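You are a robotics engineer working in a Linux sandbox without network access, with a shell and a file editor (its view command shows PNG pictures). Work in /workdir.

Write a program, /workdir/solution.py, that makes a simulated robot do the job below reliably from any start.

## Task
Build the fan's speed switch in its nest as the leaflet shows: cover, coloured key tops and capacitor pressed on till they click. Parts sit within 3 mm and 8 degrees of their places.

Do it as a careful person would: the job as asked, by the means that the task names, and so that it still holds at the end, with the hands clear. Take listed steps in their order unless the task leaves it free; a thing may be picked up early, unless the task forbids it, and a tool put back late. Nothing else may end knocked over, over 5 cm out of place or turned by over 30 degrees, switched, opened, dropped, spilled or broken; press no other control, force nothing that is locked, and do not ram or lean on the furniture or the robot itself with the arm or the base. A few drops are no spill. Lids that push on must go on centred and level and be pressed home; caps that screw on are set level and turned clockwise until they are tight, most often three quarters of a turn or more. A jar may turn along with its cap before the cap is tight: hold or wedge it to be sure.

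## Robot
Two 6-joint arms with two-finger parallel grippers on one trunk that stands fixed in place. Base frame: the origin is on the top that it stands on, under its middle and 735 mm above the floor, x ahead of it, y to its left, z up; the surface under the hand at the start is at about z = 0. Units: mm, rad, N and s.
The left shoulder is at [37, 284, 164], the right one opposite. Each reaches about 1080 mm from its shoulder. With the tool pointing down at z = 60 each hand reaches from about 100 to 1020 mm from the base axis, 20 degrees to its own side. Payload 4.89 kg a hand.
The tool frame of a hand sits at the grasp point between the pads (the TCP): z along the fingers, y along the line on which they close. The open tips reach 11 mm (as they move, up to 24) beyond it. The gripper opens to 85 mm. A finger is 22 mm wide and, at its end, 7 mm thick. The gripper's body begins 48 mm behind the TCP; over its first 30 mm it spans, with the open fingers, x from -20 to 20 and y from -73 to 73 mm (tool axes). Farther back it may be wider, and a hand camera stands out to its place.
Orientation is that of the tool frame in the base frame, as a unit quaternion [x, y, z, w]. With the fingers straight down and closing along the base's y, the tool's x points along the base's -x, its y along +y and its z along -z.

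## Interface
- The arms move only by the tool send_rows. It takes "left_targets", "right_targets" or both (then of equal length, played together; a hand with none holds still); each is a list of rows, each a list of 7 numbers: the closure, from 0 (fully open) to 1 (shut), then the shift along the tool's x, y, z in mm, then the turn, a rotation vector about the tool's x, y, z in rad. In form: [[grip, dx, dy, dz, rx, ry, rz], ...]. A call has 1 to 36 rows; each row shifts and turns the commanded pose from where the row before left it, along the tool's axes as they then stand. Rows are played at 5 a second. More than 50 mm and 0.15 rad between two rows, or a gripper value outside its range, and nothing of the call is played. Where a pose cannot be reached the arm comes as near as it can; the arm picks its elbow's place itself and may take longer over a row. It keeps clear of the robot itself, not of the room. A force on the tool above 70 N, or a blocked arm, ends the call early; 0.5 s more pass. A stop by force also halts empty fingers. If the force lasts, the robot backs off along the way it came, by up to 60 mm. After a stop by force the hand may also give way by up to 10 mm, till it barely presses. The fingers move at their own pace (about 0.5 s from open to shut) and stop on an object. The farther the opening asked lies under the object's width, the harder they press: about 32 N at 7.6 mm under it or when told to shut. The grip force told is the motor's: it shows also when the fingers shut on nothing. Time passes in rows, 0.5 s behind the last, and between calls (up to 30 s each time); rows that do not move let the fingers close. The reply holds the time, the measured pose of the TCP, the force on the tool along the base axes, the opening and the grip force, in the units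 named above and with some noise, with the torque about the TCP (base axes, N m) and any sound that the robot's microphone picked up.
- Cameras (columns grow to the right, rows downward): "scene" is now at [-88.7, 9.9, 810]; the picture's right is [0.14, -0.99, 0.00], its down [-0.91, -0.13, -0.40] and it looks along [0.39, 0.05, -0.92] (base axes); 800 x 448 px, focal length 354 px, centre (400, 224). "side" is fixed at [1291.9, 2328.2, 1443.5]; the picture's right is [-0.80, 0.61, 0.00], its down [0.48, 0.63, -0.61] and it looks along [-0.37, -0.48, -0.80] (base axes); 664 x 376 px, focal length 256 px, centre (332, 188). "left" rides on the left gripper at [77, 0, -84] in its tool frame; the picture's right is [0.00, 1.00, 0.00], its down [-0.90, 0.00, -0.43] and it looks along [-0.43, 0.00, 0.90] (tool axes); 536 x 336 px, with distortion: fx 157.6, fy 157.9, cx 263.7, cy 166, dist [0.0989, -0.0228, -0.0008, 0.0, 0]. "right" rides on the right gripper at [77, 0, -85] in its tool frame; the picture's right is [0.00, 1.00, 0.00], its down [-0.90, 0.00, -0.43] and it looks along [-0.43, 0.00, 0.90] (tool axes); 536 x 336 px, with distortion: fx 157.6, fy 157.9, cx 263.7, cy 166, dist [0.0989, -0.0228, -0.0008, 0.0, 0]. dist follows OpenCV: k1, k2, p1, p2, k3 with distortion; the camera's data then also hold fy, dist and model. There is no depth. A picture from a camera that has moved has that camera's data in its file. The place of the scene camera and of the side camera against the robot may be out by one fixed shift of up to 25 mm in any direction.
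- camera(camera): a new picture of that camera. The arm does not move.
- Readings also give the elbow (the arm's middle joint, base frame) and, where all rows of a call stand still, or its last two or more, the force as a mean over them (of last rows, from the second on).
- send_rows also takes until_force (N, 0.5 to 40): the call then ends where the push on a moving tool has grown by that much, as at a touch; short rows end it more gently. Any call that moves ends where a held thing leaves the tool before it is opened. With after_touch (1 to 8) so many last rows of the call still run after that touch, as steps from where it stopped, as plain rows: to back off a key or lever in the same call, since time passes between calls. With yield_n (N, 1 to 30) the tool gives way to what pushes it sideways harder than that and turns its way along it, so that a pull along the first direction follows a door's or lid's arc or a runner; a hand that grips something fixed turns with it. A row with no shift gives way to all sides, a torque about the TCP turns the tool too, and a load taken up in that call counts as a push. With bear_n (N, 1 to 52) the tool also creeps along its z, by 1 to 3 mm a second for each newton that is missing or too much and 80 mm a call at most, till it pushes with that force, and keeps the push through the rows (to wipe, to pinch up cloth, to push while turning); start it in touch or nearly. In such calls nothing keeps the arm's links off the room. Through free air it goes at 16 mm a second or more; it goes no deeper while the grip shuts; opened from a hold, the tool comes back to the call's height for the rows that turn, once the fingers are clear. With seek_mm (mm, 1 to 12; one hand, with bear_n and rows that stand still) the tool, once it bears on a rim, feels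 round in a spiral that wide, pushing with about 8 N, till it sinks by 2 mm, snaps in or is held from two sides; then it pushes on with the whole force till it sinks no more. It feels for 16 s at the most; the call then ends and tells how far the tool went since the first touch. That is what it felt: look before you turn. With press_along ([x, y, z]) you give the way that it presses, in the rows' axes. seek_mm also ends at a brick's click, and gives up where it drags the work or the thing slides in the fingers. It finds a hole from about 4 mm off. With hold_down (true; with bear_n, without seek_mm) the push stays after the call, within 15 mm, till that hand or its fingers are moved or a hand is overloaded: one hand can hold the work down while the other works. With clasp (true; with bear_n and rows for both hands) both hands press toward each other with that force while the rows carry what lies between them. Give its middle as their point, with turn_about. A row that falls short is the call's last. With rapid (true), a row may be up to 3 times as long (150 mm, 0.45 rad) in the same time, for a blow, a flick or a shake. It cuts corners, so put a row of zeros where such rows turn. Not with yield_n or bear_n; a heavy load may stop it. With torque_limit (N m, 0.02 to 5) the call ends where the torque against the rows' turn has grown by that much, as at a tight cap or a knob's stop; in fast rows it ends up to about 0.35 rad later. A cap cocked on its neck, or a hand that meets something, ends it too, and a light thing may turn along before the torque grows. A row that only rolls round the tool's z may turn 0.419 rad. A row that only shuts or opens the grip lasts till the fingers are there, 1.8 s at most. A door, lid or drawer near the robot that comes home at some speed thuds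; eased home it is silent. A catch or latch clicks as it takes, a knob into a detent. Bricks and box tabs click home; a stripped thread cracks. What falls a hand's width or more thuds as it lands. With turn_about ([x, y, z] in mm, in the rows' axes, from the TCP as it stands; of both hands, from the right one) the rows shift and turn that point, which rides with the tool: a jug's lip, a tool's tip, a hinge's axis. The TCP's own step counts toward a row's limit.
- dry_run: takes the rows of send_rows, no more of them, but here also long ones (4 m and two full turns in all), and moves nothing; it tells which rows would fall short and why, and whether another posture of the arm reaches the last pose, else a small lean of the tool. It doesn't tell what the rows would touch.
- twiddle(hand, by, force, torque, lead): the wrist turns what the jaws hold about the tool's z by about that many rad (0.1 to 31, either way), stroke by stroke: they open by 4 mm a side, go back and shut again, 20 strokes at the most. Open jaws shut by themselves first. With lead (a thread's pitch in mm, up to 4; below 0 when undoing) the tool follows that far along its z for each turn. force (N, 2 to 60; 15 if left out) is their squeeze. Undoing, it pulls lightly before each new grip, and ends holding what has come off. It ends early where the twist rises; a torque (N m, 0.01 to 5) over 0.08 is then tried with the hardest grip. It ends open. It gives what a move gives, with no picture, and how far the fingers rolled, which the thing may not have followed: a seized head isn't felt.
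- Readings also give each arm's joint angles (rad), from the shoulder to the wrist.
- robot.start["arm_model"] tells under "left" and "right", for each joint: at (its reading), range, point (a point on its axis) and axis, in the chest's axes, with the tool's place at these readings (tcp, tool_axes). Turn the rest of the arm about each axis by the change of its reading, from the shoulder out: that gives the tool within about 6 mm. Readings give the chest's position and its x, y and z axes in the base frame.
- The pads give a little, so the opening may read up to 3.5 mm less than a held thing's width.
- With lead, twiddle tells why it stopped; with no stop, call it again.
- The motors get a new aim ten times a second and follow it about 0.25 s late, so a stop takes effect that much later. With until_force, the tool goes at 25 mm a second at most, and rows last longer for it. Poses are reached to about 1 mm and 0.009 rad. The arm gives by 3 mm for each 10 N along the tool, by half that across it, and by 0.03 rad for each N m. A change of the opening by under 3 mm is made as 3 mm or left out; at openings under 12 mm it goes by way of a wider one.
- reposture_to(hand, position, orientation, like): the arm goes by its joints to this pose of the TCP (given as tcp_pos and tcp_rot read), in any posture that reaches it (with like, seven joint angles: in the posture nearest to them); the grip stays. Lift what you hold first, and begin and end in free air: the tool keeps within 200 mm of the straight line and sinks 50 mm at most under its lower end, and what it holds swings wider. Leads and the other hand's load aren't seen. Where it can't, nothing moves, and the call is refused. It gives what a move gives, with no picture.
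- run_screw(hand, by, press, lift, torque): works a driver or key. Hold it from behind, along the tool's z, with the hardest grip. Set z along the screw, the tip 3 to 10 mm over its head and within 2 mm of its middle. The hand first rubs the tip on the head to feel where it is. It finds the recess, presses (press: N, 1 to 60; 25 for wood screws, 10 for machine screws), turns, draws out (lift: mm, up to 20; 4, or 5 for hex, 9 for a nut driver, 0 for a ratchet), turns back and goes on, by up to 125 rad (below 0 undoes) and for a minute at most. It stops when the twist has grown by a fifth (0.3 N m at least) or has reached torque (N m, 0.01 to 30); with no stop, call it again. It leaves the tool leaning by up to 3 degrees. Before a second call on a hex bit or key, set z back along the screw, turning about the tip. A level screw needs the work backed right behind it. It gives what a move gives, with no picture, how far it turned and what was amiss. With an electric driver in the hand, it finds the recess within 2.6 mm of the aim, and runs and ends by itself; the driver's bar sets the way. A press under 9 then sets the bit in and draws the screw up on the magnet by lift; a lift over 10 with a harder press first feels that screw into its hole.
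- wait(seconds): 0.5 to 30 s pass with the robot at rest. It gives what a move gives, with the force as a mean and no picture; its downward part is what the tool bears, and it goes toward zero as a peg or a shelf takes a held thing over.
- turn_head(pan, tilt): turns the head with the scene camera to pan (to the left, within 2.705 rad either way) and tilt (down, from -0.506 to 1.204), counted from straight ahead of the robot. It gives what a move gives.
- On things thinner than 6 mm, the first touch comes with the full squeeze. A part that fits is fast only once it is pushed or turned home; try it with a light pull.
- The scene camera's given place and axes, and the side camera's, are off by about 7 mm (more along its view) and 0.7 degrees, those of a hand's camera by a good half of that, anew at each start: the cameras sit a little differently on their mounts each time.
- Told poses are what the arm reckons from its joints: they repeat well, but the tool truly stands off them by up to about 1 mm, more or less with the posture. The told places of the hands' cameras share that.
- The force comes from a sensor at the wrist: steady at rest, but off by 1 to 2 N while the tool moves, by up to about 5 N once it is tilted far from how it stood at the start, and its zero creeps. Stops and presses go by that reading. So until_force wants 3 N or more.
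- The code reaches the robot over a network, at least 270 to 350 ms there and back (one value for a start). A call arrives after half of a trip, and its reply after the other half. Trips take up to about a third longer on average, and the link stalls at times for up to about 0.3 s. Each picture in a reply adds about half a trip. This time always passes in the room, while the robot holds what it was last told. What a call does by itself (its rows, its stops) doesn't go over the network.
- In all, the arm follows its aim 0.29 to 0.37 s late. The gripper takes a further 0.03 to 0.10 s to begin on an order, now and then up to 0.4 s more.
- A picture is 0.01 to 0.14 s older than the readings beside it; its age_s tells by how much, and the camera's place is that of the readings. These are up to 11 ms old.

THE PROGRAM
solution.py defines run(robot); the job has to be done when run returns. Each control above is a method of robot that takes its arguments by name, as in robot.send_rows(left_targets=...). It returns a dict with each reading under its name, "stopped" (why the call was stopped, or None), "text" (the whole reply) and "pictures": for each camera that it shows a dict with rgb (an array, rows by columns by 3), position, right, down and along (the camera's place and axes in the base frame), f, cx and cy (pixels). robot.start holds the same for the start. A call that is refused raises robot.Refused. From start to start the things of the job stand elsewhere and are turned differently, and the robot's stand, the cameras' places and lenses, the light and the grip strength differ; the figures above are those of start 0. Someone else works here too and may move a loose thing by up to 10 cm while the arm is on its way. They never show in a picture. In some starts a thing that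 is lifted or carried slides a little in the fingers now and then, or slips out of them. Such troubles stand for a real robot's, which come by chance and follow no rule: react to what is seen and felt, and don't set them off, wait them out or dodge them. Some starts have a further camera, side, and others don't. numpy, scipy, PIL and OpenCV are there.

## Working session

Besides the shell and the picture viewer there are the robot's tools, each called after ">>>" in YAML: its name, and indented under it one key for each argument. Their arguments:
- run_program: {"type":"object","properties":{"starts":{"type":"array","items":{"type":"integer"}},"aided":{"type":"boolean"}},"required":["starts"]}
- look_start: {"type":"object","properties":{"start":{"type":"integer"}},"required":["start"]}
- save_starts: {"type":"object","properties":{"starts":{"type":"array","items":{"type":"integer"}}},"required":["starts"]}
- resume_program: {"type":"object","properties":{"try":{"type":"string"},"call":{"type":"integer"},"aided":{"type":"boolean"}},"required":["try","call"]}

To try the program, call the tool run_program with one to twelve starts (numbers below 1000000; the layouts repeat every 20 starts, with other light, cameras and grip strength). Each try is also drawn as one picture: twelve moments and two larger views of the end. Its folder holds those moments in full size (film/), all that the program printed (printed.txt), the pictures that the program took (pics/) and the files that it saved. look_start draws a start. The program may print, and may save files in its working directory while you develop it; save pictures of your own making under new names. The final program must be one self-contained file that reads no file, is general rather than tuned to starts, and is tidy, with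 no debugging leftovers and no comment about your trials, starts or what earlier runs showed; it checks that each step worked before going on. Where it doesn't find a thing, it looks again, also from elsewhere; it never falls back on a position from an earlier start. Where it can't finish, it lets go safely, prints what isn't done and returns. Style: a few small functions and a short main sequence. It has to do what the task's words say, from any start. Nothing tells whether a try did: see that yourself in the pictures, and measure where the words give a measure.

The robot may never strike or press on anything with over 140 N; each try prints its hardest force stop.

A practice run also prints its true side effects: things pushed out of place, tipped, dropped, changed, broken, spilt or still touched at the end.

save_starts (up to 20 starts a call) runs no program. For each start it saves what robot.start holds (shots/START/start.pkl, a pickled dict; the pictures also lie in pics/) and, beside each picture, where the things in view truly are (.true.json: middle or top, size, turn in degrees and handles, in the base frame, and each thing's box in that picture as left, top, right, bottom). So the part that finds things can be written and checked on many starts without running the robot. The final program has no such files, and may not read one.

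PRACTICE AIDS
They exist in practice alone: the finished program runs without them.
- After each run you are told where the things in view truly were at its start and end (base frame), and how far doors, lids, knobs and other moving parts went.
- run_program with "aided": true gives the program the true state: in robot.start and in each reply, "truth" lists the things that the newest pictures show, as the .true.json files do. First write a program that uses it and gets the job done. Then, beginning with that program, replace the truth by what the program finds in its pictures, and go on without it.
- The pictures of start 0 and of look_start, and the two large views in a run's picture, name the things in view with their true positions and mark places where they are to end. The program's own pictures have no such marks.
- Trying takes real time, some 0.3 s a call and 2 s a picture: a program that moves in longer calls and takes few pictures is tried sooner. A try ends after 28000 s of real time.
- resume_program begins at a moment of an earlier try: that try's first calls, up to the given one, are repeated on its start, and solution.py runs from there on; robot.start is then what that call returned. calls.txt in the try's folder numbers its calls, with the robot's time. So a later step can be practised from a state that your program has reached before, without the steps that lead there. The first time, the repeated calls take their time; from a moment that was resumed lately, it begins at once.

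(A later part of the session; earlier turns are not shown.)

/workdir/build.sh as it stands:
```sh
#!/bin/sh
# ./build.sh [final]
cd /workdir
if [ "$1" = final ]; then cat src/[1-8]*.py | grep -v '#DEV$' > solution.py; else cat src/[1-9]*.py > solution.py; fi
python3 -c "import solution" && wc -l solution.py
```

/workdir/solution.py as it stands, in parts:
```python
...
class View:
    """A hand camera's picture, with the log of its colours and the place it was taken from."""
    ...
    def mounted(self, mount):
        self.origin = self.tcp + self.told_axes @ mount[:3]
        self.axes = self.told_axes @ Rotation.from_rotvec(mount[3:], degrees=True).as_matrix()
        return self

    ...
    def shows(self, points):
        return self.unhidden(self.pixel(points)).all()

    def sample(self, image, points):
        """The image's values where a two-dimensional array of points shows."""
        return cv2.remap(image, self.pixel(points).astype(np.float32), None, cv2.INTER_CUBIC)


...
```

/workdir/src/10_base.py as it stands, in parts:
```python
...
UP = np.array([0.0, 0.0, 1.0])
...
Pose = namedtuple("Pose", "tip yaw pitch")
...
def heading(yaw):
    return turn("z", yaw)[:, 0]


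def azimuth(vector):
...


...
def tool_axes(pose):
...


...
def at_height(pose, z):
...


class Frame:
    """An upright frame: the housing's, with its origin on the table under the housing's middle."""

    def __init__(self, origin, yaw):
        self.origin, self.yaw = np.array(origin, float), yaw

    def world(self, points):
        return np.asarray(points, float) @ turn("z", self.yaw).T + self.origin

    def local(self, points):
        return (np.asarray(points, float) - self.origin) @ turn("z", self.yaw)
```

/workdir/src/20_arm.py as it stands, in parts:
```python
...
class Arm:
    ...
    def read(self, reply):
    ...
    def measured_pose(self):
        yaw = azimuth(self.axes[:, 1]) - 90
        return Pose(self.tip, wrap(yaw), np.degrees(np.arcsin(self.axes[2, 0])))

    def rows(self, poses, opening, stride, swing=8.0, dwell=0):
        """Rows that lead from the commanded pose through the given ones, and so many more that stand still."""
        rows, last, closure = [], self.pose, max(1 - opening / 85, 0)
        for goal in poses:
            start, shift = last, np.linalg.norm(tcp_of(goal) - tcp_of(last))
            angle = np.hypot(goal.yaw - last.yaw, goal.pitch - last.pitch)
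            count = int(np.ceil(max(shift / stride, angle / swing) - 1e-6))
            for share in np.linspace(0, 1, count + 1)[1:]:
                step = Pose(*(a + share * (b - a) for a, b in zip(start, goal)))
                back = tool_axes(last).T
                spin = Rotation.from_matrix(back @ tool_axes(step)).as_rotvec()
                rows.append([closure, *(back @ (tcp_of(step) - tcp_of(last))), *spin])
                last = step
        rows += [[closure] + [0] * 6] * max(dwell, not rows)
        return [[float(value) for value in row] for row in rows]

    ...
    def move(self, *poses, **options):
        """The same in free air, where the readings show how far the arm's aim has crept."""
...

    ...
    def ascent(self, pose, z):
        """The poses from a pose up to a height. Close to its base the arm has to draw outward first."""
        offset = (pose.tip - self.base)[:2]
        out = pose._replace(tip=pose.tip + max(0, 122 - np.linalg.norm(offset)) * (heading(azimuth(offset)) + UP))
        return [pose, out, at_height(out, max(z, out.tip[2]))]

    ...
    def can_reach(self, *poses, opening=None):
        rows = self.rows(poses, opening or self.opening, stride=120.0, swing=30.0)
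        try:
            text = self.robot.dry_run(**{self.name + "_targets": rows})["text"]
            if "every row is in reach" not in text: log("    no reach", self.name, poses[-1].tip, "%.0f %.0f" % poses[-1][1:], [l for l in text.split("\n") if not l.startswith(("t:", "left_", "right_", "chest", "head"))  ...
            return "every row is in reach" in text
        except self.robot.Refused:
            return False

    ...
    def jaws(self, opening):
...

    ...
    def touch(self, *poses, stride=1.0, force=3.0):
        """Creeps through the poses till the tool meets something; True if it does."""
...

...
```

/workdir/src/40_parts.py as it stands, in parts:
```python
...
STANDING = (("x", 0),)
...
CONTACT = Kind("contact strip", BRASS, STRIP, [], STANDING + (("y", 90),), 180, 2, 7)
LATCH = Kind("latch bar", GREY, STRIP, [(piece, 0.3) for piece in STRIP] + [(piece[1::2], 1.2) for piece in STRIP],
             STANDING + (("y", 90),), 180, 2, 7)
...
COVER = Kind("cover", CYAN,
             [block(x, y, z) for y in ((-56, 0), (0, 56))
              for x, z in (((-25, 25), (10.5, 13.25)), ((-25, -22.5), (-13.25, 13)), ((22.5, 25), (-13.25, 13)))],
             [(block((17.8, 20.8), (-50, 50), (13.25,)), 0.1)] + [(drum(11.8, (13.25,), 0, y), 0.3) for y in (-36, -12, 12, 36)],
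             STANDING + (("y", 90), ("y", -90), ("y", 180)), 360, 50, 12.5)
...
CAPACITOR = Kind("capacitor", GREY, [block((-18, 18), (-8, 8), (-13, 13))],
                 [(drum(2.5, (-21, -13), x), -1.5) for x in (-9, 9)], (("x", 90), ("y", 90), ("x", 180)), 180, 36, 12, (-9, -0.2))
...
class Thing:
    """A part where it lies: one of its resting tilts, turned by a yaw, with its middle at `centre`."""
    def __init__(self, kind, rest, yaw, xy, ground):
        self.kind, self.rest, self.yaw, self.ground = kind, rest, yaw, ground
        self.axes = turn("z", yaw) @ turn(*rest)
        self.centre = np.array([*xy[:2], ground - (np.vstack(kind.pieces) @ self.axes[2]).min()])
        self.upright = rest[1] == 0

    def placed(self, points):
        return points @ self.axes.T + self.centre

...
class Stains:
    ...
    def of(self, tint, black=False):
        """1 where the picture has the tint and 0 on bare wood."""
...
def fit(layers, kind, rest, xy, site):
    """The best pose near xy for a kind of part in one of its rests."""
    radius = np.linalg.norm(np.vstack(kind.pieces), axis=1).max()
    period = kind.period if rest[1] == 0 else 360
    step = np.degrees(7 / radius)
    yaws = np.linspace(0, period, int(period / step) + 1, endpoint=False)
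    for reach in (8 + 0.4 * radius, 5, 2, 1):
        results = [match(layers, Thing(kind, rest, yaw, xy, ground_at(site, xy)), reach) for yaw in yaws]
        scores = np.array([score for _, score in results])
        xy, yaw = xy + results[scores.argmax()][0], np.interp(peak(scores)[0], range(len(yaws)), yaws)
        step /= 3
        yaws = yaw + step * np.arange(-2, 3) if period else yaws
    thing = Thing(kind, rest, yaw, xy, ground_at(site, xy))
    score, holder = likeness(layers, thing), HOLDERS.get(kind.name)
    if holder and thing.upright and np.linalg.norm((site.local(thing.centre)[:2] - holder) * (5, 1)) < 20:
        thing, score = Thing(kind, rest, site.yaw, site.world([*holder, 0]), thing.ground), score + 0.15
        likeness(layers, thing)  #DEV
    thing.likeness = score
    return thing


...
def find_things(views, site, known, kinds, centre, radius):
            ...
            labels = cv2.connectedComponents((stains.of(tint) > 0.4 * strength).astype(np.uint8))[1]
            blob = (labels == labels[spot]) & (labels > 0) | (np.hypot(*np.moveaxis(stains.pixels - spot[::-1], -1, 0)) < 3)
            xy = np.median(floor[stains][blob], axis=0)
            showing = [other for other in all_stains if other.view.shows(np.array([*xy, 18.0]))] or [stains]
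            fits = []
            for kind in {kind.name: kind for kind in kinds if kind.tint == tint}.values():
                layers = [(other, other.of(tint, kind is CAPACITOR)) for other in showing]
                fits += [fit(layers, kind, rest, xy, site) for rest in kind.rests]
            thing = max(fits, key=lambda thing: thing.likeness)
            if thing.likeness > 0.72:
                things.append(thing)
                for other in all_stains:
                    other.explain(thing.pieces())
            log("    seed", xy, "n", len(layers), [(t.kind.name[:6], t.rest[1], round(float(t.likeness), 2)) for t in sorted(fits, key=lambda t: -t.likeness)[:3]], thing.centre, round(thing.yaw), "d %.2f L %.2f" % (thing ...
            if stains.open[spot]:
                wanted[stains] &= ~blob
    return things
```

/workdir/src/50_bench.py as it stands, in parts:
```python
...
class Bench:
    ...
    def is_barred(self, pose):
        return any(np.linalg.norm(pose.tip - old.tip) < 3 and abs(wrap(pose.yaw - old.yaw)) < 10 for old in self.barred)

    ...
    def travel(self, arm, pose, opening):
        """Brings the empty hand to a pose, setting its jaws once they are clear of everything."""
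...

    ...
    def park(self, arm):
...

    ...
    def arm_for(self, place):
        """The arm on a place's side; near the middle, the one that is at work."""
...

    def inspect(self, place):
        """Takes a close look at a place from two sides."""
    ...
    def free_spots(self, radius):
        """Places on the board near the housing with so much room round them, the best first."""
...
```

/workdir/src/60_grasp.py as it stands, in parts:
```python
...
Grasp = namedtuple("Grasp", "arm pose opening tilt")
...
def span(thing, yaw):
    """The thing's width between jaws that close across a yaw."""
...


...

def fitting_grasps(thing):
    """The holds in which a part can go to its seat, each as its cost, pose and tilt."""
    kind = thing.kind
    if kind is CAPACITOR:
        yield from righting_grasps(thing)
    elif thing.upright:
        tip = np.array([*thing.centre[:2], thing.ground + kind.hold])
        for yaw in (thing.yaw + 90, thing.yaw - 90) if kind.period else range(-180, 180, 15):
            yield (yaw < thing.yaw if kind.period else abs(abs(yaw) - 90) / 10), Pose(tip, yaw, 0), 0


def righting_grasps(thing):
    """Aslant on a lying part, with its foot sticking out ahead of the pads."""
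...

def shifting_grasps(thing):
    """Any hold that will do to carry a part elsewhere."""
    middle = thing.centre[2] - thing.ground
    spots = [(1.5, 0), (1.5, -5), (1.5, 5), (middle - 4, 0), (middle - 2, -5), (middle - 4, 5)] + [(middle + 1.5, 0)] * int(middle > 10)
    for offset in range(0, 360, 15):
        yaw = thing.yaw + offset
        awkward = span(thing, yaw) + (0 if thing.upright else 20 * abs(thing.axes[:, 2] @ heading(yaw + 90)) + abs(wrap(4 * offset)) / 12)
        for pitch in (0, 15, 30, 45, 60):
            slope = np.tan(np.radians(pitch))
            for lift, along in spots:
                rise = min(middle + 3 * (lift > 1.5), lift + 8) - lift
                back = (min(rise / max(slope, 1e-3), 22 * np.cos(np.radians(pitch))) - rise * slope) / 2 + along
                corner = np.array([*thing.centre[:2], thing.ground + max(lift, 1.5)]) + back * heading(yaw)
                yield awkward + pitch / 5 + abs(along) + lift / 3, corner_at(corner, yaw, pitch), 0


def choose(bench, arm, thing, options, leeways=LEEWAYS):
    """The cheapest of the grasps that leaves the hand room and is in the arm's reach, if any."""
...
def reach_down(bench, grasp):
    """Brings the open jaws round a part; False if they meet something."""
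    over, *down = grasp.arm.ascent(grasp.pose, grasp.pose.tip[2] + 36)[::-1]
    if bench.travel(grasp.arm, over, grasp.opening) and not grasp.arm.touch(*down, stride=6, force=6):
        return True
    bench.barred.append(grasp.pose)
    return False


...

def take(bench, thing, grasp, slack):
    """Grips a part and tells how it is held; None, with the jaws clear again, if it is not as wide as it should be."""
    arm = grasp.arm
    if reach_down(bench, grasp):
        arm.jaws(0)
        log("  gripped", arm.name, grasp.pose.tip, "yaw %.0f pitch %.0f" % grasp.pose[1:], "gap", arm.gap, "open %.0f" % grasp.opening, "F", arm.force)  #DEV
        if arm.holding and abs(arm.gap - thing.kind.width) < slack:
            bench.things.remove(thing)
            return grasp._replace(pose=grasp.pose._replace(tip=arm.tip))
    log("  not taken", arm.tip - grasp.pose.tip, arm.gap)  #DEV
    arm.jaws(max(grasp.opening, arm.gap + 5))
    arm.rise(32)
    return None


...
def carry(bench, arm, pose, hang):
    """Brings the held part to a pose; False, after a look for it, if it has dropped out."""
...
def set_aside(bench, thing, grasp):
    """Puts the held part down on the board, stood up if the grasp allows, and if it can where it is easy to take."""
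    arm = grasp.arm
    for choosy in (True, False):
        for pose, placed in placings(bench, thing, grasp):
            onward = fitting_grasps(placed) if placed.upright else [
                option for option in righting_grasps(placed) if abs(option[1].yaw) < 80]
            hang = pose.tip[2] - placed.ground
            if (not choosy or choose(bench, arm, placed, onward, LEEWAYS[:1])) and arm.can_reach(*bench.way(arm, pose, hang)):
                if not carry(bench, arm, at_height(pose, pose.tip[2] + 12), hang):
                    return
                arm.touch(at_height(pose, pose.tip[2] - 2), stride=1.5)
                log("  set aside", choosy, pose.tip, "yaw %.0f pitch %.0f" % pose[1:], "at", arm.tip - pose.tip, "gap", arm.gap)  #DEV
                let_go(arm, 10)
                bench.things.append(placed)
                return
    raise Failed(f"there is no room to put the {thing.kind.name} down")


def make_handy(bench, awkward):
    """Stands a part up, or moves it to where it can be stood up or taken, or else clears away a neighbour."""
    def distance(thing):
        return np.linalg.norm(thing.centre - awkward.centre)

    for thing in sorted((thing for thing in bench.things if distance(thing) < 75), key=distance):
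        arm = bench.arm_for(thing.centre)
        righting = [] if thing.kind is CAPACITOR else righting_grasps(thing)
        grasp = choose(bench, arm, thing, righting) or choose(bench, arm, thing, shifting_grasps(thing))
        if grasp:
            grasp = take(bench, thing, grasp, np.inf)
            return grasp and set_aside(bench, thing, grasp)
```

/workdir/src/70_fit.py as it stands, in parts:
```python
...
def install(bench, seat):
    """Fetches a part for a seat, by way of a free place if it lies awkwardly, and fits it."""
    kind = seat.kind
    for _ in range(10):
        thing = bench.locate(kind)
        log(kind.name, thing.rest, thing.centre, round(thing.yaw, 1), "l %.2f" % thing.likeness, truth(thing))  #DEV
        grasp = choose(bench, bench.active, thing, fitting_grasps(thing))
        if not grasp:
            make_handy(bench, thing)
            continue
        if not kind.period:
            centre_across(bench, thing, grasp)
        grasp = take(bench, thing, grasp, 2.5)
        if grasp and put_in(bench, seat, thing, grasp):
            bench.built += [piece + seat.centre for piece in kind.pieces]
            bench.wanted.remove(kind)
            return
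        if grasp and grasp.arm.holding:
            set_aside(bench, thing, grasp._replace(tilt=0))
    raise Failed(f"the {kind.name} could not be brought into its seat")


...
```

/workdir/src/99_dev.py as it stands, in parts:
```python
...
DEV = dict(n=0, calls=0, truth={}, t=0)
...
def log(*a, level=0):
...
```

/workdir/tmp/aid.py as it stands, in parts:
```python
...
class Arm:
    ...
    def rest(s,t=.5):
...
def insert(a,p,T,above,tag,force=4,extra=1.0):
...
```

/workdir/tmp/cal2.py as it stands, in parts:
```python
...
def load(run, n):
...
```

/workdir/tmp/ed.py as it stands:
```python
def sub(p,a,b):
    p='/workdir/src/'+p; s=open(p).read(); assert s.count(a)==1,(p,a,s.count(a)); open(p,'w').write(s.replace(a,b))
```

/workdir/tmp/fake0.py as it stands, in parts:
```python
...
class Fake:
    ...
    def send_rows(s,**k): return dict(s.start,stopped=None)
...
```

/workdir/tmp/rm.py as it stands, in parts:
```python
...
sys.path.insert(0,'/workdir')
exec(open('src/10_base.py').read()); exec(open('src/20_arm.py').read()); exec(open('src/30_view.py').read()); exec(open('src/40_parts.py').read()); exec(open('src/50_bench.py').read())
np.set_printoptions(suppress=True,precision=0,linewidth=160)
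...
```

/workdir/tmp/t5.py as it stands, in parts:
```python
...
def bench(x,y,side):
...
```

View /workdir/tmp/a.png

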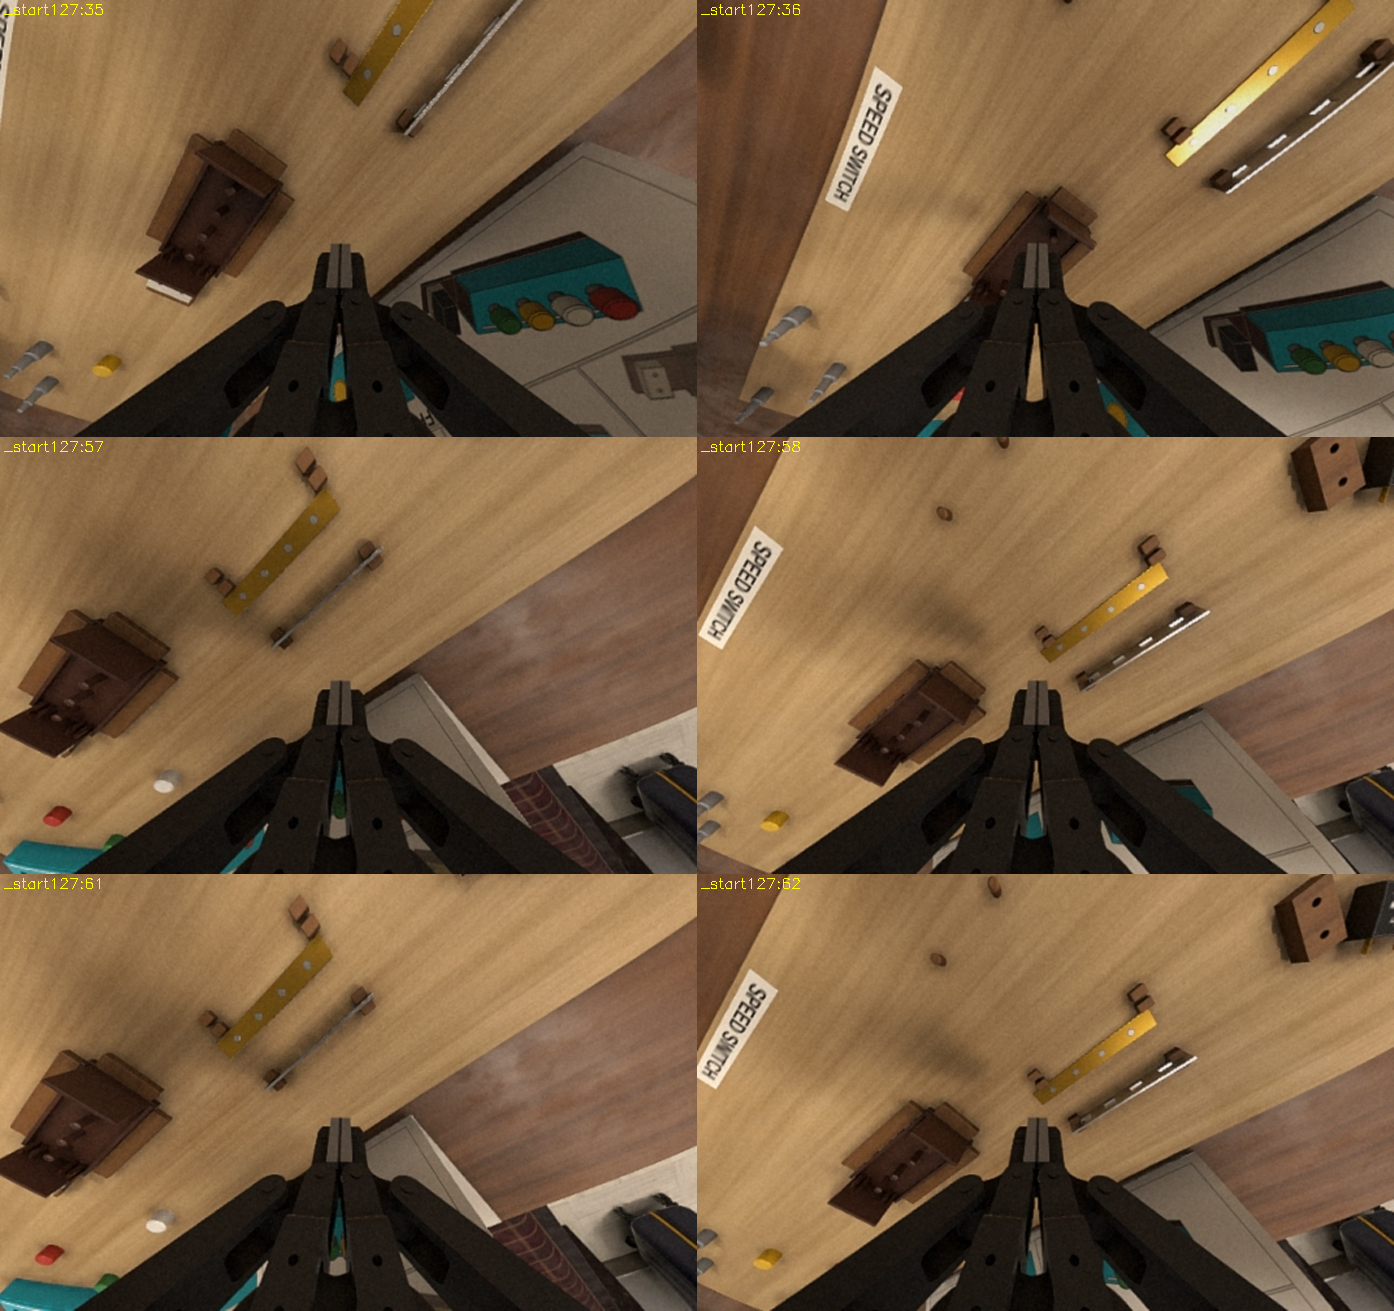

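```bash
cd /workdir; grep "seed" runs/024_start127/log.txt | grep contac | cut -c1-150 | sed -n '/^.193/,$p' | head -4; cat > tmp/faces.py <<'E'
import sys, pickle, glob, numpy as np, cv2
sys.path.insert(0,'/workdir')
from solution import *
out={}
for run in sorted(glob.glob('runs/024_*'))[:12]:
  for n in range(23,40):
    arm, pic, tcp, tip, mount, site, pose, truth = pickle.load(open(f'{run}/v{n:03d}.pkl','rb'))
    v=View(pic,tcp,tip).mounted(mount)
    for nm in ('contact','latch'):
      T=[t for t in truth or [] if nm in t['name'] and t['tilt']==0 and abs(t['centre'][2]-19)<1]
      if not T: continue
      c=np.array(T[0]['centre']); d=v.origin-c
      if not v.shows(c+np.array([[0,52,0],[0,-52,0]])): continue
      q=abs(d[0])/np.linalg.norm(d)**2
      y,z=np.meshgrid(np.arange(-60,60,.125),np.arange(12,-12,-.125))
      out.setdefault((nm,np.sign(d[0])),[]).append((q,v.sample(pic['rgb'],c+np.dstack([0*y+np.sign(d[0]),y,z]))))
ims=[]
for k in sorted(out):
    print(k,len(out[k]))
    for q,im in sorted(out[k],key=lambda a:-a[0])[:2]: ims.append(im)
cv2.imwrite('tmp/a.png',cv2.resize(np.vstack(ims)[...,::-1],None,fx=.6,fy=.6))
print([t for t in truth if 'strip' in t['name'] or 'latch' in t['name']])
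E
python3 tmp/faces.py
```

```text
[193 344s]     seed [386.6 178.4] n 2 [('contac', 90, 0.82), ('contac', 0, 0.68)] [390.3 141.2  12.5] 0 d 0.95 L -0.15
[206 365s]     seed [386.8 179. ] n 2 [('contac', 90, 0.82), ('contac', 0, 0.69)] [389.8 141.8  12.5] 0 d 0.94 L -0.17
[219 384s]     seed [390.7 117.1] n 2 [('contac', 90, 0.9), ('contac', 0, 0.73)] [390.3 134.3  12.5] 0 d 1.08 L -0.18
[232 406s]     seed [386.9 177.9] n 2 [('contac', 90, 0.83), ('contac', 0, 0.69)] [390.1 140.7  12.5] 0 d 0.96 L -0.16
('contact', np.float64(-1.0)) 24
('contact', np.float64(1.0)) 38
('latch', np.float64(-1.0)) 53
('latch', np.float64(1.0)) 23
[{'name': 'latch bar', 'centre': [324.0, 0.0, 24.0], 'size': [105.0, 2.0, 14.0], 'yaw': -90.0, 'tilt': 0, 'foot_top_z': [17.0, 31.0]}, {'name': 'contact strip', 'centre': [295.0, 0.0, 24.0], 'size': [105.0, 2.0, 14.0], 'yaw': -90.0, 'tilt': 0, 'foot_top_z': [17.0, 31.0]}]
```

View /workdir/tmp/a.png

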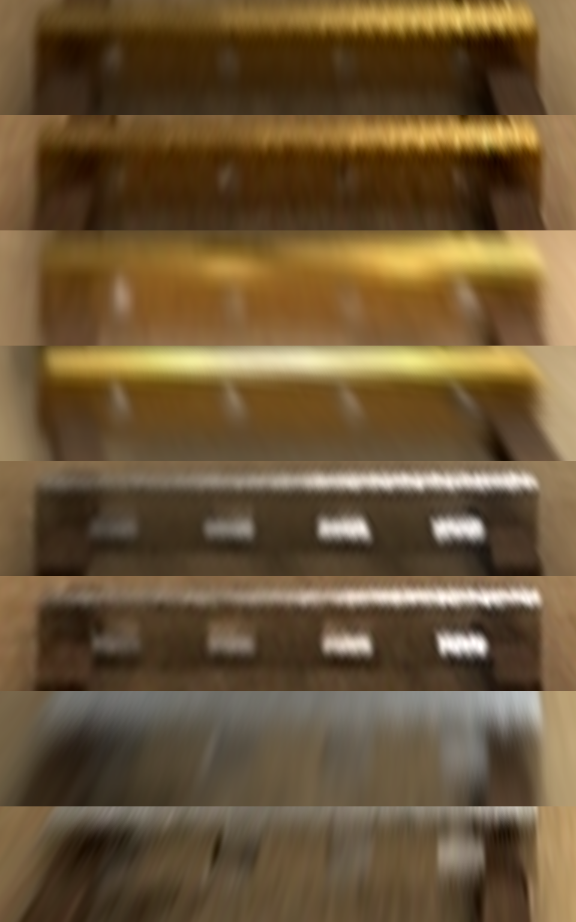

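```bash
cd /workdir; cp -r src src_024; python3 - <<'E'
import sys; sys.path.insert(0,'tmp')
from ed import sub
# arm
sub('20_arm.py','np.degrees(np.arcsin(self.axes[2, 0])))','np.degrees(np.arctan2(self.axes[2, 0], -self.axes[2, 2])))')
sub('20_arm.py','''    def rows(self, poses, opening, stride, swing=8.0, dwell=0):
        """Rows that lead from the commanded pose through the given ones, and so many more that stand still."""
        rows, last, closure = [], self.pose, max(1 - opening / 85, 0)
        for goal in poses:
''','''    def rows(self, poses, opening, strides, swing=8.0, dwell=0):
        """Rows that lead from the commanded pose through the given ones, and so many more that stand still."""
        rows, last, closure = [], self.pose, max(1 - opening / 85, 0)
        for goal, stride in zip(poses, np.broadcast_to(strides, len(poses))):
''')
sub('20_arm.py','''        rows = self.rows(poses, opening or self.opening, stride=120.0, swing=30.0)
''','''        """Tries a way in a dry run, its last two legs in finer steps."""
        rows = self.rows(poses, opening or self.opening, [120.0] * (len(poses) - 2) + [14.0, 7.0], swing=30.0)
''')
sub('20_arm.py','max(0, 122 - np','max(0, 126 - np')
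# parts
sub('40_parts.py','''        self.upright = rest[1] == 0
''','''        self.upright = rest[1] == 0
        self.fallen = kind in (CONTACT, LATCH, COVER) and not self.upright
        self.height = 2 * (self.centre[2] - ground)
''') if 0 else None
sub('40_parts.py','''        self.upright = rest[1] == 0
''','''        self.upright = rest[1] == 0
        self.height = np.ptp(np.vstack(kind.pieces) @ self.axes[2])
''')
sub('40_parts.py','''            thing = max(fits, key=lambda thing: thing.likeness)
''','''            thing = max(fits, key=lambda thing: thing.likeness)
            if np.linalg.norm(thing.centre[:2] - xy) > 25:
                layers = [(other, other.of(tint, thing.kind is CAPACITOR)) for other in showing]
                thing = fit(layers, thing.kind, thing.rest, thing.centre[:2], site)
''')
# grasp
sub('60_grasp.py','''def fitting_grasps(thing):''','''def is_fallen(thing):
    """Whether it is a long part off its feet, which takes both hands to stand up."""
    return not thing.upright and np.ptp(np.vstack(thing.kind.pieces)[:, 1]) > 100


def fitting_grasps(thing):''')
sub('60_grasp.py','''def shifting_grasps(thing):''','''def passing_grasps(thing, side):
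    """Near one end of a fallen part, so that its top will face the other hand."""
    for yaw in (thing.yaw + 90, thing.yaw - 90):
        if thing.kind is not COVER or side * thing.axes[:, 2] @ heading(yaw + 90) < 0.5:
            for along in (40, -40) if thing.kind is COVER else (36, -36, 28, -28):
                tip = [*(thing.centre + along * heading(yaw))[:2], thing.ground + max(thing.height - 18, 0.9)]
                yield -abs(along) + (yaw < thing.yaw), Pose(np.array(tip), yaw, 0), 0


def shifting_grasps(thing):''')
sub('60_grasp.py','rise = min(middle + 3 * (lift > 1.5), lift + 8) - lift','rise = np.clip(middle + 3 * (lift > 1.5) - lift, 0, 8)')
sub('60_grasp.py','''    if bench.travel(grasp.arm, over, grasp.opening) and not grasp.arm.touch(*down, stride=6, force=6):
        return True
''','''    if (bench.travel(arm, over, grasp.opening) and not arm.touch(*down, stride=6, force=6)
            and np.linalg.norm(arm.tip - grasp.pose.tip) < 3):
        return True
''')
sub('60_grasp.py','''    """Brings the open jaws round a part; False if they meet something."""
    over, *down = grasp.arm.ascent(''','''    """Brings the open jaws round a part; False if they meet something or fall short."""
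    arm = grasp.arm
    over, *down = arm.ascent(''')
sub('60_grasp.py','''def take(bench, thing, grasp, slack):
    """Grips a part and tells how it is held; None, with the jaws clear again, if it is not as wide as it should be."""
    arm = grasp.arm
    if reach_down(bench, grasp):
        arm.jaws(0)
''','''def take(bench, thing, grasp, width=None):
    """Grips a part and tells how it is held; None, with the jaws clear again, if it is not as wide as it should be."""
    arm = grasp.arm
    if reach_down(bench, grasp):
        if thing.height < 3:
            arm.touch(at_height(grasp.pose, thing.ground - 3))
        arm.jaws(0)
''')
sub('60_grasp.py','if arm.holding and abs(arm.gap - thing.kind.width) < slack:','if arm.holding and (width is None or abs(arm.gap - width) < 2.5):')
sub('60_grasp.py','grasp = take(bench, thing, grasp, np.inf)','grasp = take(bench, thing, grasp)')
sub('60_grasp.py','''        righting = [] if thing.kind is CAPACITOR else righting_grasps(thing)
''','''        righting = [] if thing.kind is CAPACITOR or is_fallen(thing) else righting_grasps(thing)
''')
sub('60_grasp.py','''            onward = fitting_grasps(placed) if placed.upright else [
                option for option in righting_grasps(placed) if abs(option[1].yaw) < 80]
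''','''            onward = fitting_grasps(placed, arm.side) if placed.upright or is_fallen(placed) else [
                option for option in righting_grasps(placed) if abs(option[1].yaw) < 80]
''')
sub('60_grasp.py','''def fitting_grasps(thing):
    """The holds in which a part can go to its seat, each as its cost, pose and tilt."""
    kind = thing.kind
    if kind is CAPACITOR:
        yield from righting_grasps(thing)
''','''def fitting_grasps(thing, side):
    """The holds in which a part can go to its seat, each as its cost, pose and tilt."""
    kind = thing.kind
    if kind is CAPACITOR:
        yield from righting_grasps(thing)
    elif is_fallen(thing):
        yield from passing_grasps(thing, side)
''')
sub('60_grasp.py','''def make_handy(''','''def hand_over(bench, thing, grasp):
    """Holds a fallen part out on end, for the other hand to take from its top; the part and how it is then held."""
    giver, taker = sorted(bench.arms, key=lambda arm: arm is not grasp.arm)
    offer = Pose(np.array([450.0, 0.0, 300.0]), -giver.side * abs(thing.rest[1]) / 2, 90)
    swung = tool_axes(offer) @ tool_axes(grasp.pose).T
    accept = Pose(offer.tip + swung @ (thing.centre - grasp.pose.tip), -offer.yaw, 90)
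    if not carry(bench, giver, offer, 20):
        return thing, None
    taker.opening = thing.kind.width + 16
    if taker.move(drawn_back(accept, 150), drawn_back(accept, 40)) and not taker.touch(accept, stride=6, force=6):
        taker.jaws(0)
    log("  handover", giver.gap, taker.gap, giver.tip - offer.tip, taker.tip - accept.tip, giver.force, taker.force)  #DEV
    passed = taker.holding and abs(taker.gap - thing.kind.width) < 2.5
    keeper, leaver = (taker, giver) if passed else (giver, taker)
    leaver.jaws(leaver.gap + 12)
    leaver.move(drawn_back(leaver.pose, 150), stride=20)
    bench.park(leaver)
    bench.active = keeper
    if not passed:
        return thing, set_aside(bench, thing, grasp)
    front = tool_axes(accept._replace(yaw=0, pitch=0)) @ tool_axes(accept).T @ swung @ thing.axes[:, 0]
    upright = Thing(thing.kind, STANDING[0], azimuth(front), thing.centre, thing.ground)
    if thing.kind is not COVER: upright = Thing(thing.kind, STANDING[0], 90, thing.centre, thing.ground)
    return upright, Grasp(taker, Pose(upright.centre, 0, 0), thing.kind.width + 14, 0)


def make_handy(''')
sub('60_grasp.py','''    upright = Thing(thing.kind, STANDING[0], azimuth(front), thing.centre, thing.ground)
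    if thing.kind is not COVER: upright = Thing(thing.kind, STANDING[0], 90, thing.centre, thing.ground)
''','''    upright = Thing(thing.kind, STANDING[0], azimuth(front), thing.centre, thing.ground)
''')
sub('10_base.py','''class Frame:''','''def drawn_back(pose, by):
    return pose._replace(tip=pose.tip - by * tool_axes(pose)[:, 2])


class Frame:''')
sub('70_fit.py','''        grasp = choose(bench, bench.active, thing, fitting_grasps(thing))
''','''        grasp = choose(bench, bench.active, thing, fitting_grasps(thing, bench.active.side))
''')
sub('70_fit.py','''        grasp = take(bench, thing, grasp, 2.5)
''','''        grasp = take(bench, thing, grasp, span(thing, grasp.pose.yaw) if is_fallen(thing) else kind.width)
        if grasp and is_fallen(thing):
            thing, grasp = hand_over(bench, thing, grasp)
''')
sub('50_bench.py','np.linalg.norm(pose.tip - old.tip) < 3 and','np.linalg.norm(pose.tip - old.tip) < 5 and')
E
./build.sh; grep -n "calls\|^11[6-9]\|^12[0-2]" runs/024_start127/calls.txt | head; cat tmp/fake0.py | head -40
```

```text
1173 solution.py
116:116 184.7 s send_rows
117:117 186.2 s send_rows
118:118 188.0 s send_rows
119:119 189.1 s send_rows
120:120 189.5 s dry_run
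121:121 194.0 s send_rows
122:122 194.4 s camera
import sys; sys.path.insert(0,'/workdir')
import numpy as np
class Fake:
    class Refused(Exception): pass
    start={'left_tcp_pos':[400,400,274],'right_tcp_pos':[400,-400,274],'text':''}
    for n in ('left','right'): start.update({n+'_tcp_rot':[0,1,0,0],n+'_ft_force':[0,0,0],n+'_wrist_torque':[0,0,0],n+'_finger_gap':85})
    def send_rows(s,**k): return dict(s.start,stopped=None)
    def dry_run(s,**k): return {'text':'every row is in reach'}
```

```bash
cd /workdir; python3 - <<'E'
import sys; sys.path.insert(0,'tmp')
from ed import sub
sub('40_parts.py','''            if np.linalg.norm(thing.centre[:2] - xy) > 25:
                layers = [(other, other.of(tint, thing.kind is CAPACITOR)) for other in showing]
                thing = fit(layers, thing.kind, thing.rest, thing.centre[:2], site)
''','')
sub('40_parts.py','for reach in (8 + 0.4 * radius, 5, 2, 1):','for reach in (8 + 0.4 * radius, max(5, 0.35 * radius), 2, 1):')
E
cat > src/98_test.py <<'E'


# sabotage test: drop the long parts on purpose
STEPS = [STEPS[0], STEPS[1], STEPS[10]]
_carry, _dropped = carry, set()
def carry(bench, arm, pose, hang):
    key = 'cover' if arm.gap > 40 else len(bench.wanted)
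    if key not in _dropped:
        _dropped.add(key)
        rng = np.random.default_rng(int(abs(bench.arms[0].mount[0]) * 1e4) + len(_dropped))
        way = bench.way(arm, pose, hang)
        if key == 'cover':
            spot = [s for s in bench.free_spots(130) if bench.arm_for(s) is arm][0]
            p = Pose(spot + 110 * UP, arm.pose.yaw, 0)
            arm.move(*bench.way(arm, p, hang))
            roll = rng.choice([-1, 1]) * 0.14
            n = 9
            R = lambda g, r, k: arm.robot.send_rows(**{arm.name + '_targets': [[g, 0., 0., 0., float(r), 0., 0.]] * k})
            R(1., roll, n); R(0.1, 0, 1); R(0.1, 0, 3)
            arm.robot.send_rows(**{arm.name + '_targets': [[.1, 0., 0., -20., 0., 0., 0.]] * 4})
            arm.read(R(0.1, -roll, n)); arm.pose = arm.pose._replace(tip=arm.tip)
        else:
            share = rng.uniform(0.1, 0.45)
            arm.move(*way[:3], way[2]._replace(tip=way[2].tip + share * (way[3].tip - way[2].tip) + [rng.uniform(-25, 25), 0, 0], yaw=way[2].yaw + rng.uniform(-15, 15), pitch=rng.uniform(-10, 10)))
            arm.jaws(10)
        arm.jaws(0)
        log('  SABOTAGE', key, arm.tip)
        bench.inspect(arm.tip * [1, 1, 0])
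        return False
    return _carry(bench, arm, pose, hang)
E
./build.sh; cat tmp/replay.py | head -40
```

```text
1200 solution.py
import sys,re,pickle,glob,os; sys.path.insert(0,'/workdir')
import numpy as np
import solution as S
from multiprocessing import Pool
def load(d,n):
    name,pic,tcp,tip,mount,site,pose,truth=pickle.load(open('%s/v%03d.pkl'%(d,n),'rb'))[:8]
    return S.View(pic,tcp,tip).mounted(mount),site and S.Frame(*site),truth,name
def groups(d):
    G=[];cur=[];done=0;ready=0
    for l in open(d+'/log.txt'):
        x=l.split('] ',1)[1]
        if ' site ' in x: cur=[];ready+=1
        elif x.startswith('    view'): cur.append(int(x.split()[1]))
        elif x.startswith('  in hand'): cur=[]
        elif x.startswith('  seated'): done+=1
        elif cur and ready==2 and (x.startswith('    seed') or x.startswith('survey')):
            G.append((d,cur[-10:] if len(cur)>6 else cur[-2:],done)); cur=[]
    return G
def one(g):
    d,ns,done=g
    L=[load(d,n) for n in ns]; views=[l[0] for l in L]; site=L[-1][1]
    T=[]
    for l in L:
        for t in l[2] or []:
            if any(k in t['name'] for k in('board','leaflet','housing')): continue
            if not any(u['name']==t['name'] and np.linalg.norm(np.subtract(u['centre'],t['centre']))<3 for u in T): T.append(t)
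    built=list(S.HOUSING); wanted=list(S.KINDS)
    for seat in S.STEPS[:min(done,15)]:
        built+=[p+seat.centre for p in seat.kind.pieces]; wanted.remove(seat.kind)
    if len(ns)>2: centre,rad=site.origin,900
    else:
        centre=np.mean([v.origin for v in views],0); 
        base=np.array([60,420*(1 if L[0][3]=='left' else -1),0]); u=(centre-base)*[1,1,0]; centre=centre+25*u/np.linalg.norm(u); rad=75
    F=S.find_things(views,site,built,wanted,centre,rad+25)
    F=[f for f in F if np.linalg.norm((f.centre-centre)[:2])<rad]
    T=[t for t in T if not (abs(site.local(t['centre'])[0])<25 and -95<site.local(t['centre'])[1]<60)]
    out=[];stat=[]
    for t in T:
        c=[f for f in F if f.kind.name in t['name'] and np.linalg.norm((f.centre-t['centre'])[:2])<12]
        if c:
```

```bash
cd /workdir; sed -i "s/key = 'cover' if arm.gap > 40 else len(bench.wanted)/key = 'cover' if len(bench.wanted) == 14 else len(bench.wanted)/" src/98_test.py; ./build.sh
```

```text
1200 solution.py
```

>>> run_program:
  starts: [127,101,103,105,108,113]
  aided: true

```text
start 127: the program ran to its end; ended at 701 s after 412 calls; force stops 1, the hardest at 70 N; side effects: none; picture: runs/025_start127/film.png
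truly, at the start (base frame, mm): latch bar middle [430.0, 140.0, 19.0], turned -90.0 degrees; contact strip middle [375.0, 140.0, 19.0], turned -90.0 degrees; key plunger middle [281.0, -317.0, 29.0], turned 112.0 degrees; key spring middle [238.0, 254.0, 24.0], turned 135.0 degrees; key plunger middle [224.0, -244.0, 29.0], turned -82.0 degrees; key spring middle [243.0, 165.0, 24.0], turned -95.0 degrees; key plunger middle [298.0, -387.0, 29.0], turned -15.0 degrees; key spring middle [296.0, 353.0, 24.0], turned 145.0 degrees; red key top middle [414.0, -268.0, 19.0], turned 155.0 degrees; white key top middle [464.0, -120.0, 19.0], turned -50.0 degrees; yellow key top middle [345.0, -300.0, 19.0], turned -90.0 degrees; green key top middle [486.0, -279.0, 19.0], turned 163.0 degrees; switch cover middle [464.0, -370.0, 25.0], turned 38.0 degrees; run capacitor middle [425.0, 303.0, 20.0], turned -28.0 degrees; speed switch leaflet middle [632.0, -50.0, 133.0], turned -90.0 degrees; switch housing middle [360.0, -70.0, 29.0], turned -90.0 degrees
truly, at the end (base frame, mm): latch bar middle [374.0, -50.0, 24.0], turned 90.0 degrees; key plunger middle [281.0, -317.0, 29.0], turned 112.0 degrees; key plunger middle [224.0, -244.0, 29.0], turned -81.0 degrees; key plunger middle [298.0, -387.0, 29.0], turned -15.0 degrees; key spring middle [296.0, 353.0, 24.0], turned 146.0 degrees; key plunger middle [227.0, -419.0, 29.0], turned 160.0 degrees; red key top middle [414.0, -268.0, 19.0], turned 155.0 degrees; white key top middle [464.0, -120.0, 19.0], turned -50.0 degrees; yellow key top middle [345.0, -300.0, 19.0], turned -90.0 degrees; green key top middle [486.0, -279.0, 19.0], turned 163.0 degrees; switch cover middle [360.0, -50.0, 35.0], turned -90.0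 degrees; run capacitor middle [425.0, 303.0, 20.0], turned -31.0 degrees; switch housing middle [360.0, -70.0, 29.0], turned -90.0 degrees; speed switch board middle [360.0, -50.0, 11.0], turned -90.0 degrees
real 2029 s

start 101: the program ran to its end; ended at 500 s after 299 calls; force stops 0; side effects: none; picture: runs/025_start101/film.png
truly, at the start (base frame, mm): latch bar middle [430.0, 240.0, 19.0], turned -90.0 degrees; contact strip middle [375.0, 240.0, 19.0], turned -90.0 degrees; key plunger middle [185.0, -163.0, 17.0], turned 104.0 degrees; key plunger middle [295.0, -219.0, 29.0], turned -168.0 degrees; key plunger middle [241.0, -199.0, 29.0], turned -132.0 degrees; key plunger middle [277.0, -325.0, 29.0], turned -105.0 degrees; red key top middle [337.0, 226.0, 19.0], turned 101.0 degrees; white key top middle [496.0, 36.0, 19.0], turned 3.0 degrees; yellow key top middle [416.0, -313.0, 19.0], turned 13.0 degrees; green key top middle [357.0, -265.0, 19.0], turned 37.0 degrees; switch cover middle [462.0, -214.0, 25.0], turned -47.0 degrees; run capacitor middle [410.0, 433.0, 20.0], turned 95.0 degrees; speed switch leaflet middle [632.0, 50.0, 133.0], turned -90.0 degrees; speed switch board middle [360.0, 50.0, 11.0], turned -90.0 degrees
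truly, at the end (base frame, mm): latch bar middle [448.0, 213.0, 13.0], turned -50.0 degrees; contact strip middle [336.0, 45.0, 24.0], turned -89.0 degrees; key plunger middle [185.0, -163.0, 17.0], turned 103.0 degrees; key plunger middle [289.0, -224.0, 29.0], turned -167.0 degrees; key spring middle [284.0, 268.0, 24.0], turned -21.0 degrees; key plunger middle [234.0, -205.0, 29.0], turned -131.0 degrees; key spring middle [264.0, -58.0, 24.0], turned -77.0 degrees; key plunger middle [272.0, -330.0, 29.0], turned -104.0 degrees; red key top middle [325.0, 221.0, 19.0], turned 102.0 degrees; white key top middle [486.0, 33.0, 19.0], turned 4.0 degrees; yellow key top middle [411.0, -317.0, 19.0], turned 14.0 degrees; green key top middle [351.0, -269.0, 19.0], turned 38.0 degrees; switch cover middle [455.0, -217.0, 25.0], turned -46.0 degrees; run capacitor middle [395.0, 429.0, 20.0], turned 97.0 degrees; speed switch board middle [350.0, 45.0, 11.0], turned -89.0 degrees
Stopped: the latch bar could not be brought into its seat. Not fitted: latch bar, cover
real 1367 s

start 103: the program ran to its end; ended at 502 s after 281 calls; force stops 0; side effects: none; picture: runs/025_start103/film.png
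truly, at the start (base frame, mm): latch bar middle [380.0, 190.0, 19.0], turned -90.0 degrees; contact strip middle [325.0, 190.0, 19.0], turned -90.0 degrees; red key top middle [404.0, -51.0, 19.0], turned -139.0 degrees; white key top middle [451.0, -33.0, 19.0], turned -55.0 degrees; switch cover middle [385.0, -220.0, 25.0], turned -90.0 degrees; speed switch leaflet middle [582.0, 0.0, 133.0], turned -90.0 degrees
truly, at the end (base frame, mm): latch bar middle [374.0, 134.0, 25.0], turned -88.0 degrees; contact strip middle [296.0, 1.0, 24.0], turned -90.0 degrees; key plunger middle [240.0, -126.0, 29.0], turned 6.0 degrees; key plunger middle [131.0, -179.0, 17.0], turned 72.0 degrees; key spring middle [184.0, 230.0, 24.0], turned -77.0 degrees; key plunger middle [186.0, -171.0, 29.0], turned 167.0 degrees; key spring middle [256.0, 224.0, 24.0], turned 90.0 degrees; key plunger middle [223.0, -357.0, 29.0], turned -173.0 degrees; red key top middle [404.0, -51.0, 19.0], turned -139.0 degrees; white key top middle [451.0, -33.0, 19.0], turned -55.0 degrees; yellow key top middle [341.0, -377.0, 19.0], turned 134.0 degrees; green key top middle [316.0, -261.0, 19.0], turned 150.0 degrees; switch cover middle [385.0, -220.0, 25.0], turned -90.0 degrees; run capacitor middle [324.0, 392.0, 20.0], turned -37.0 degrees
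Stopped: the latch bar is nowhere to be seen. Not fitted: latch bar, cover
real 1504 s

start 105: the program ran to its end; ended at 534 s after 320 calls; force stops 1, the hardest at 76 N; side effects: none; picture: runs/025_start105/film.png
truly, at the start (base frame, mm): latch bar middle [380.0, 190.0, 19.0], turned -90.0 degrees; contact strip middle [325.0, 190.0, 19.0], turned -90.0 degrees; key plunger middle [136.0, -235.0, 17.0], turned -42.0 degrees; key plunger middle [191.0, -232.0, 29.0], turned -132.0 degrees; key plunger middle [178.0, -142.0, 29.0], turned -70.0 degrees; key plunger middle [225.0, -338.0, 29.0], turned -74.0 degrees; red key top middle [462.0, 64.0, 19.0], turned 76.0 degrees; white key top middle [409.0, -146.0, 19.0], turned -107.0 degrees; yellow key top middle [296.0, -396.0, 19.0], turned -139.0 degrees; green key top middle [283.0, -324.0, 19.0], turned -104.0 degrees; switch cover middle [372.0, -274.0, 25.0], turned -56.0 degrees; run capacitor middle [298.0, 295.0, 20.0], turned -49.0 degrees; speed switch leaflet middle [584.0, 107.0, 133.0], turned -91.0 degrees; speed switch board middle [310.0, 0.0, 11.0], turned -90.0 degrees; switch housing middle [310.0, -20.0, 29.0], turned -90.0 degrees
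truly, at the end (base frame, mm): latch bar middle [325.0, -1.0, 24.0], turned -90.0 degrees; key plunger middle [136.0, -235.0, 17.0], turned -42.0 degrees; key plunger middle [191.0, -232.0, 29.0], turned -132.0 degrees; key plunger middle [178.0, -142.0, 29.0], turned -70.0 degrees; key plunger middle [225.0, -338.0, 29.0], turned -74.0 degrees; red key top middle [462.0, 64.0, 19.0], turned 76.0 degrees; white key top middle [409.0, -146.0, 19.0], turned -107.0 degrees; yellow key top middle [296.0, -396.0, 19.0], turned -138.0 degrees; green key top middle [283.0, -324.0, 19.0], turned -104.0 degrees; switch cover middle [310.0, -1.0, 35.0], turned -90.0 degrees; run capacitor middle [297.0, 295.0, 20.0], turned -53.0 degrees; speed switch leaflet middle [584.0, 107.0, 133.0], turned -91.0 degrees
real 1475 s

start 108: the program ran to its end; ended at 425 s after 266 calls; force stops 0; side effects: none; picture: runs/025_start108/film.png
truly, at the start (base frame, mm): latch bar middle [430.0, 190.0, 19.0], turned -90.0 degrees; contact strip middle [375.0, 190.0, 19.0], turned -90.0 degrees; key plunger middle [308.0, -184.0, 29.0], turned -90.0 degrees; red key top middle [411.0, -165.0, 19.0], turned -23.0 degrees; white key top middle [487.0, -11.0, 19.0], turned 137.0 degrees; yellow key top middle [361.0, -244.0, 19.0], turned -135.0 degrees; green key top middle [502.0, -242.0, 19.0], turned 140.0 degrees; switch cover middle [487.0, -301.0, 25.0], turned 7.0 degrees; run capacitor middle [515.0, 272.0, 20.0], turned 12.0 degrees; speed switch leaflet middle [632.0, 0.0, 133.0], turned -90.0 degrees; switch housing middle [360.0, -20.0, 29.0], turned -90.0 degrees; speed switch board middle [360.0, 0.0, 11.0], turned -90.0 degrees
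truly, at the end (base frame, mm): latch bar middle [374.0, -1.0, 24.0], turned -90.0 degrees; contact strip middle [345.0, 0.0, 24.0], turned -90.0 degrees; key plunger middle [308.0, -184.0, 29.0], turned -90.0 degrees; key plunger middle [207.0, -140.0, 29.0], turned 179.0 degrees; key spring middle [269.0, 228.0, 24.0], turned 101.0 degrees; key plunger middle [240.0, -155.0, 29.0], turned 151.0 degrees; key plunger middle [270.0, -377.0, 29.0], turned 71.0 degrees; red key top middle [411.0, -165.0, 19.0], turned -23.0 degrees; white key top middle [487.0, -11.0, 19.0], turned 137.0 degrees; yellow key top middle [361.0, -244.0, 19.0], turned -135.0 degrees; green key top middle [502.0, -242.0, 19.0], turned 140.0 degrees; switch cover middle [360.0, 0.0, 35.0], turned -90.0 degrees; run capacitor middle [515.0, 272.0, 20.0], turned 12.0 degrees
real 1199 s

start 113: the program ran to its end; ended at 558 s after 314 calls; force stops 0; side effects: none; picture: runs/025_start113/film.png
truly, at the start (base frame, mm): latch bar middle [430.0, 240.0, 19.0], turned -90.0 degrees; contact strip middle [375.0, 240.0, 19.0], turned -90.0 degrees; key plunger middle [232.0, -116.0, 29.0], turned 30.0 degrees; key plunger middle [299.0, -300.0, 29.0], turned -38.0 degrees; key plunger middle [252.0, -192.0, 29.0], turned -45.0 degrees; key plunger middle [222.0, -313.0, 29.0], turned 9.0 degrees; red key top middle [464.0, 39.0, 19.0], turned 173.0 degrees; white key top middle [458.0, 116.0, 19.0], turned 103.0 degrees; yellow key top middle [509.0, -196.0, 19.0], turned 67.0 degrees; green key top middle [474.0, -265.0, 19.0], turned 57.0 degrees; switch cover middle [410.0, -260.0, 25.0], turned -93.0 degrees; run capacitor middle [448.0, 361.0, 20.0],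 turned 180.0 degrees; speed switch leaflet middle [632.0, 50.0, 133.0], turned -90.0 degrees
truly, at the end (base frame, mm): latch bar middle [248.0, 85.0, 19.0], turned -61.0 degrees; contact strip middle [460.0, -19.0, 13.0], turned -29.0 degrees; key plunger middle [223.0, -116.0, 29.0], turned 31.0 degrees; key plunger middle [294.0, -298.0, 29.0], turned -36.0 degrees; key spring middle [275.0, -64.0, 24.0], turned 88.0 degrees; key plunger middle [245.0, -191.0, 29.0], turned -44.0 degrees; key spring middle [276.0, 225.0, 24.0], turned -141.0 degrees; key plunger middle [217.0, -313.0, 29.0], turned 11.0 degrees; red key top middle [452.0, 44.0, 19.0], turned 174.0 degrees; white key top middle [444.0, 121.0, 19.0], turned 104.0 degrees; yellow key top middle [502.0, -190.0, 19.0], turned 68.0 degrees; green key top middle [468.0, -260.0, 19.0], turned 58.0 degrees; switch cover middle [404.0, -256.0, 25.0], turned -92.0 degrees; run capacitor middle [430.0, 365.0, 20.0], turned -177.0 degrees; speed switch board middle [348.0, 53.0, 11.0], turned -89.0 degrees
Stopped: the contact strip could not be brought into its seat. Not fitted: contact strip, latch bar, cover
real 1454 s
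```

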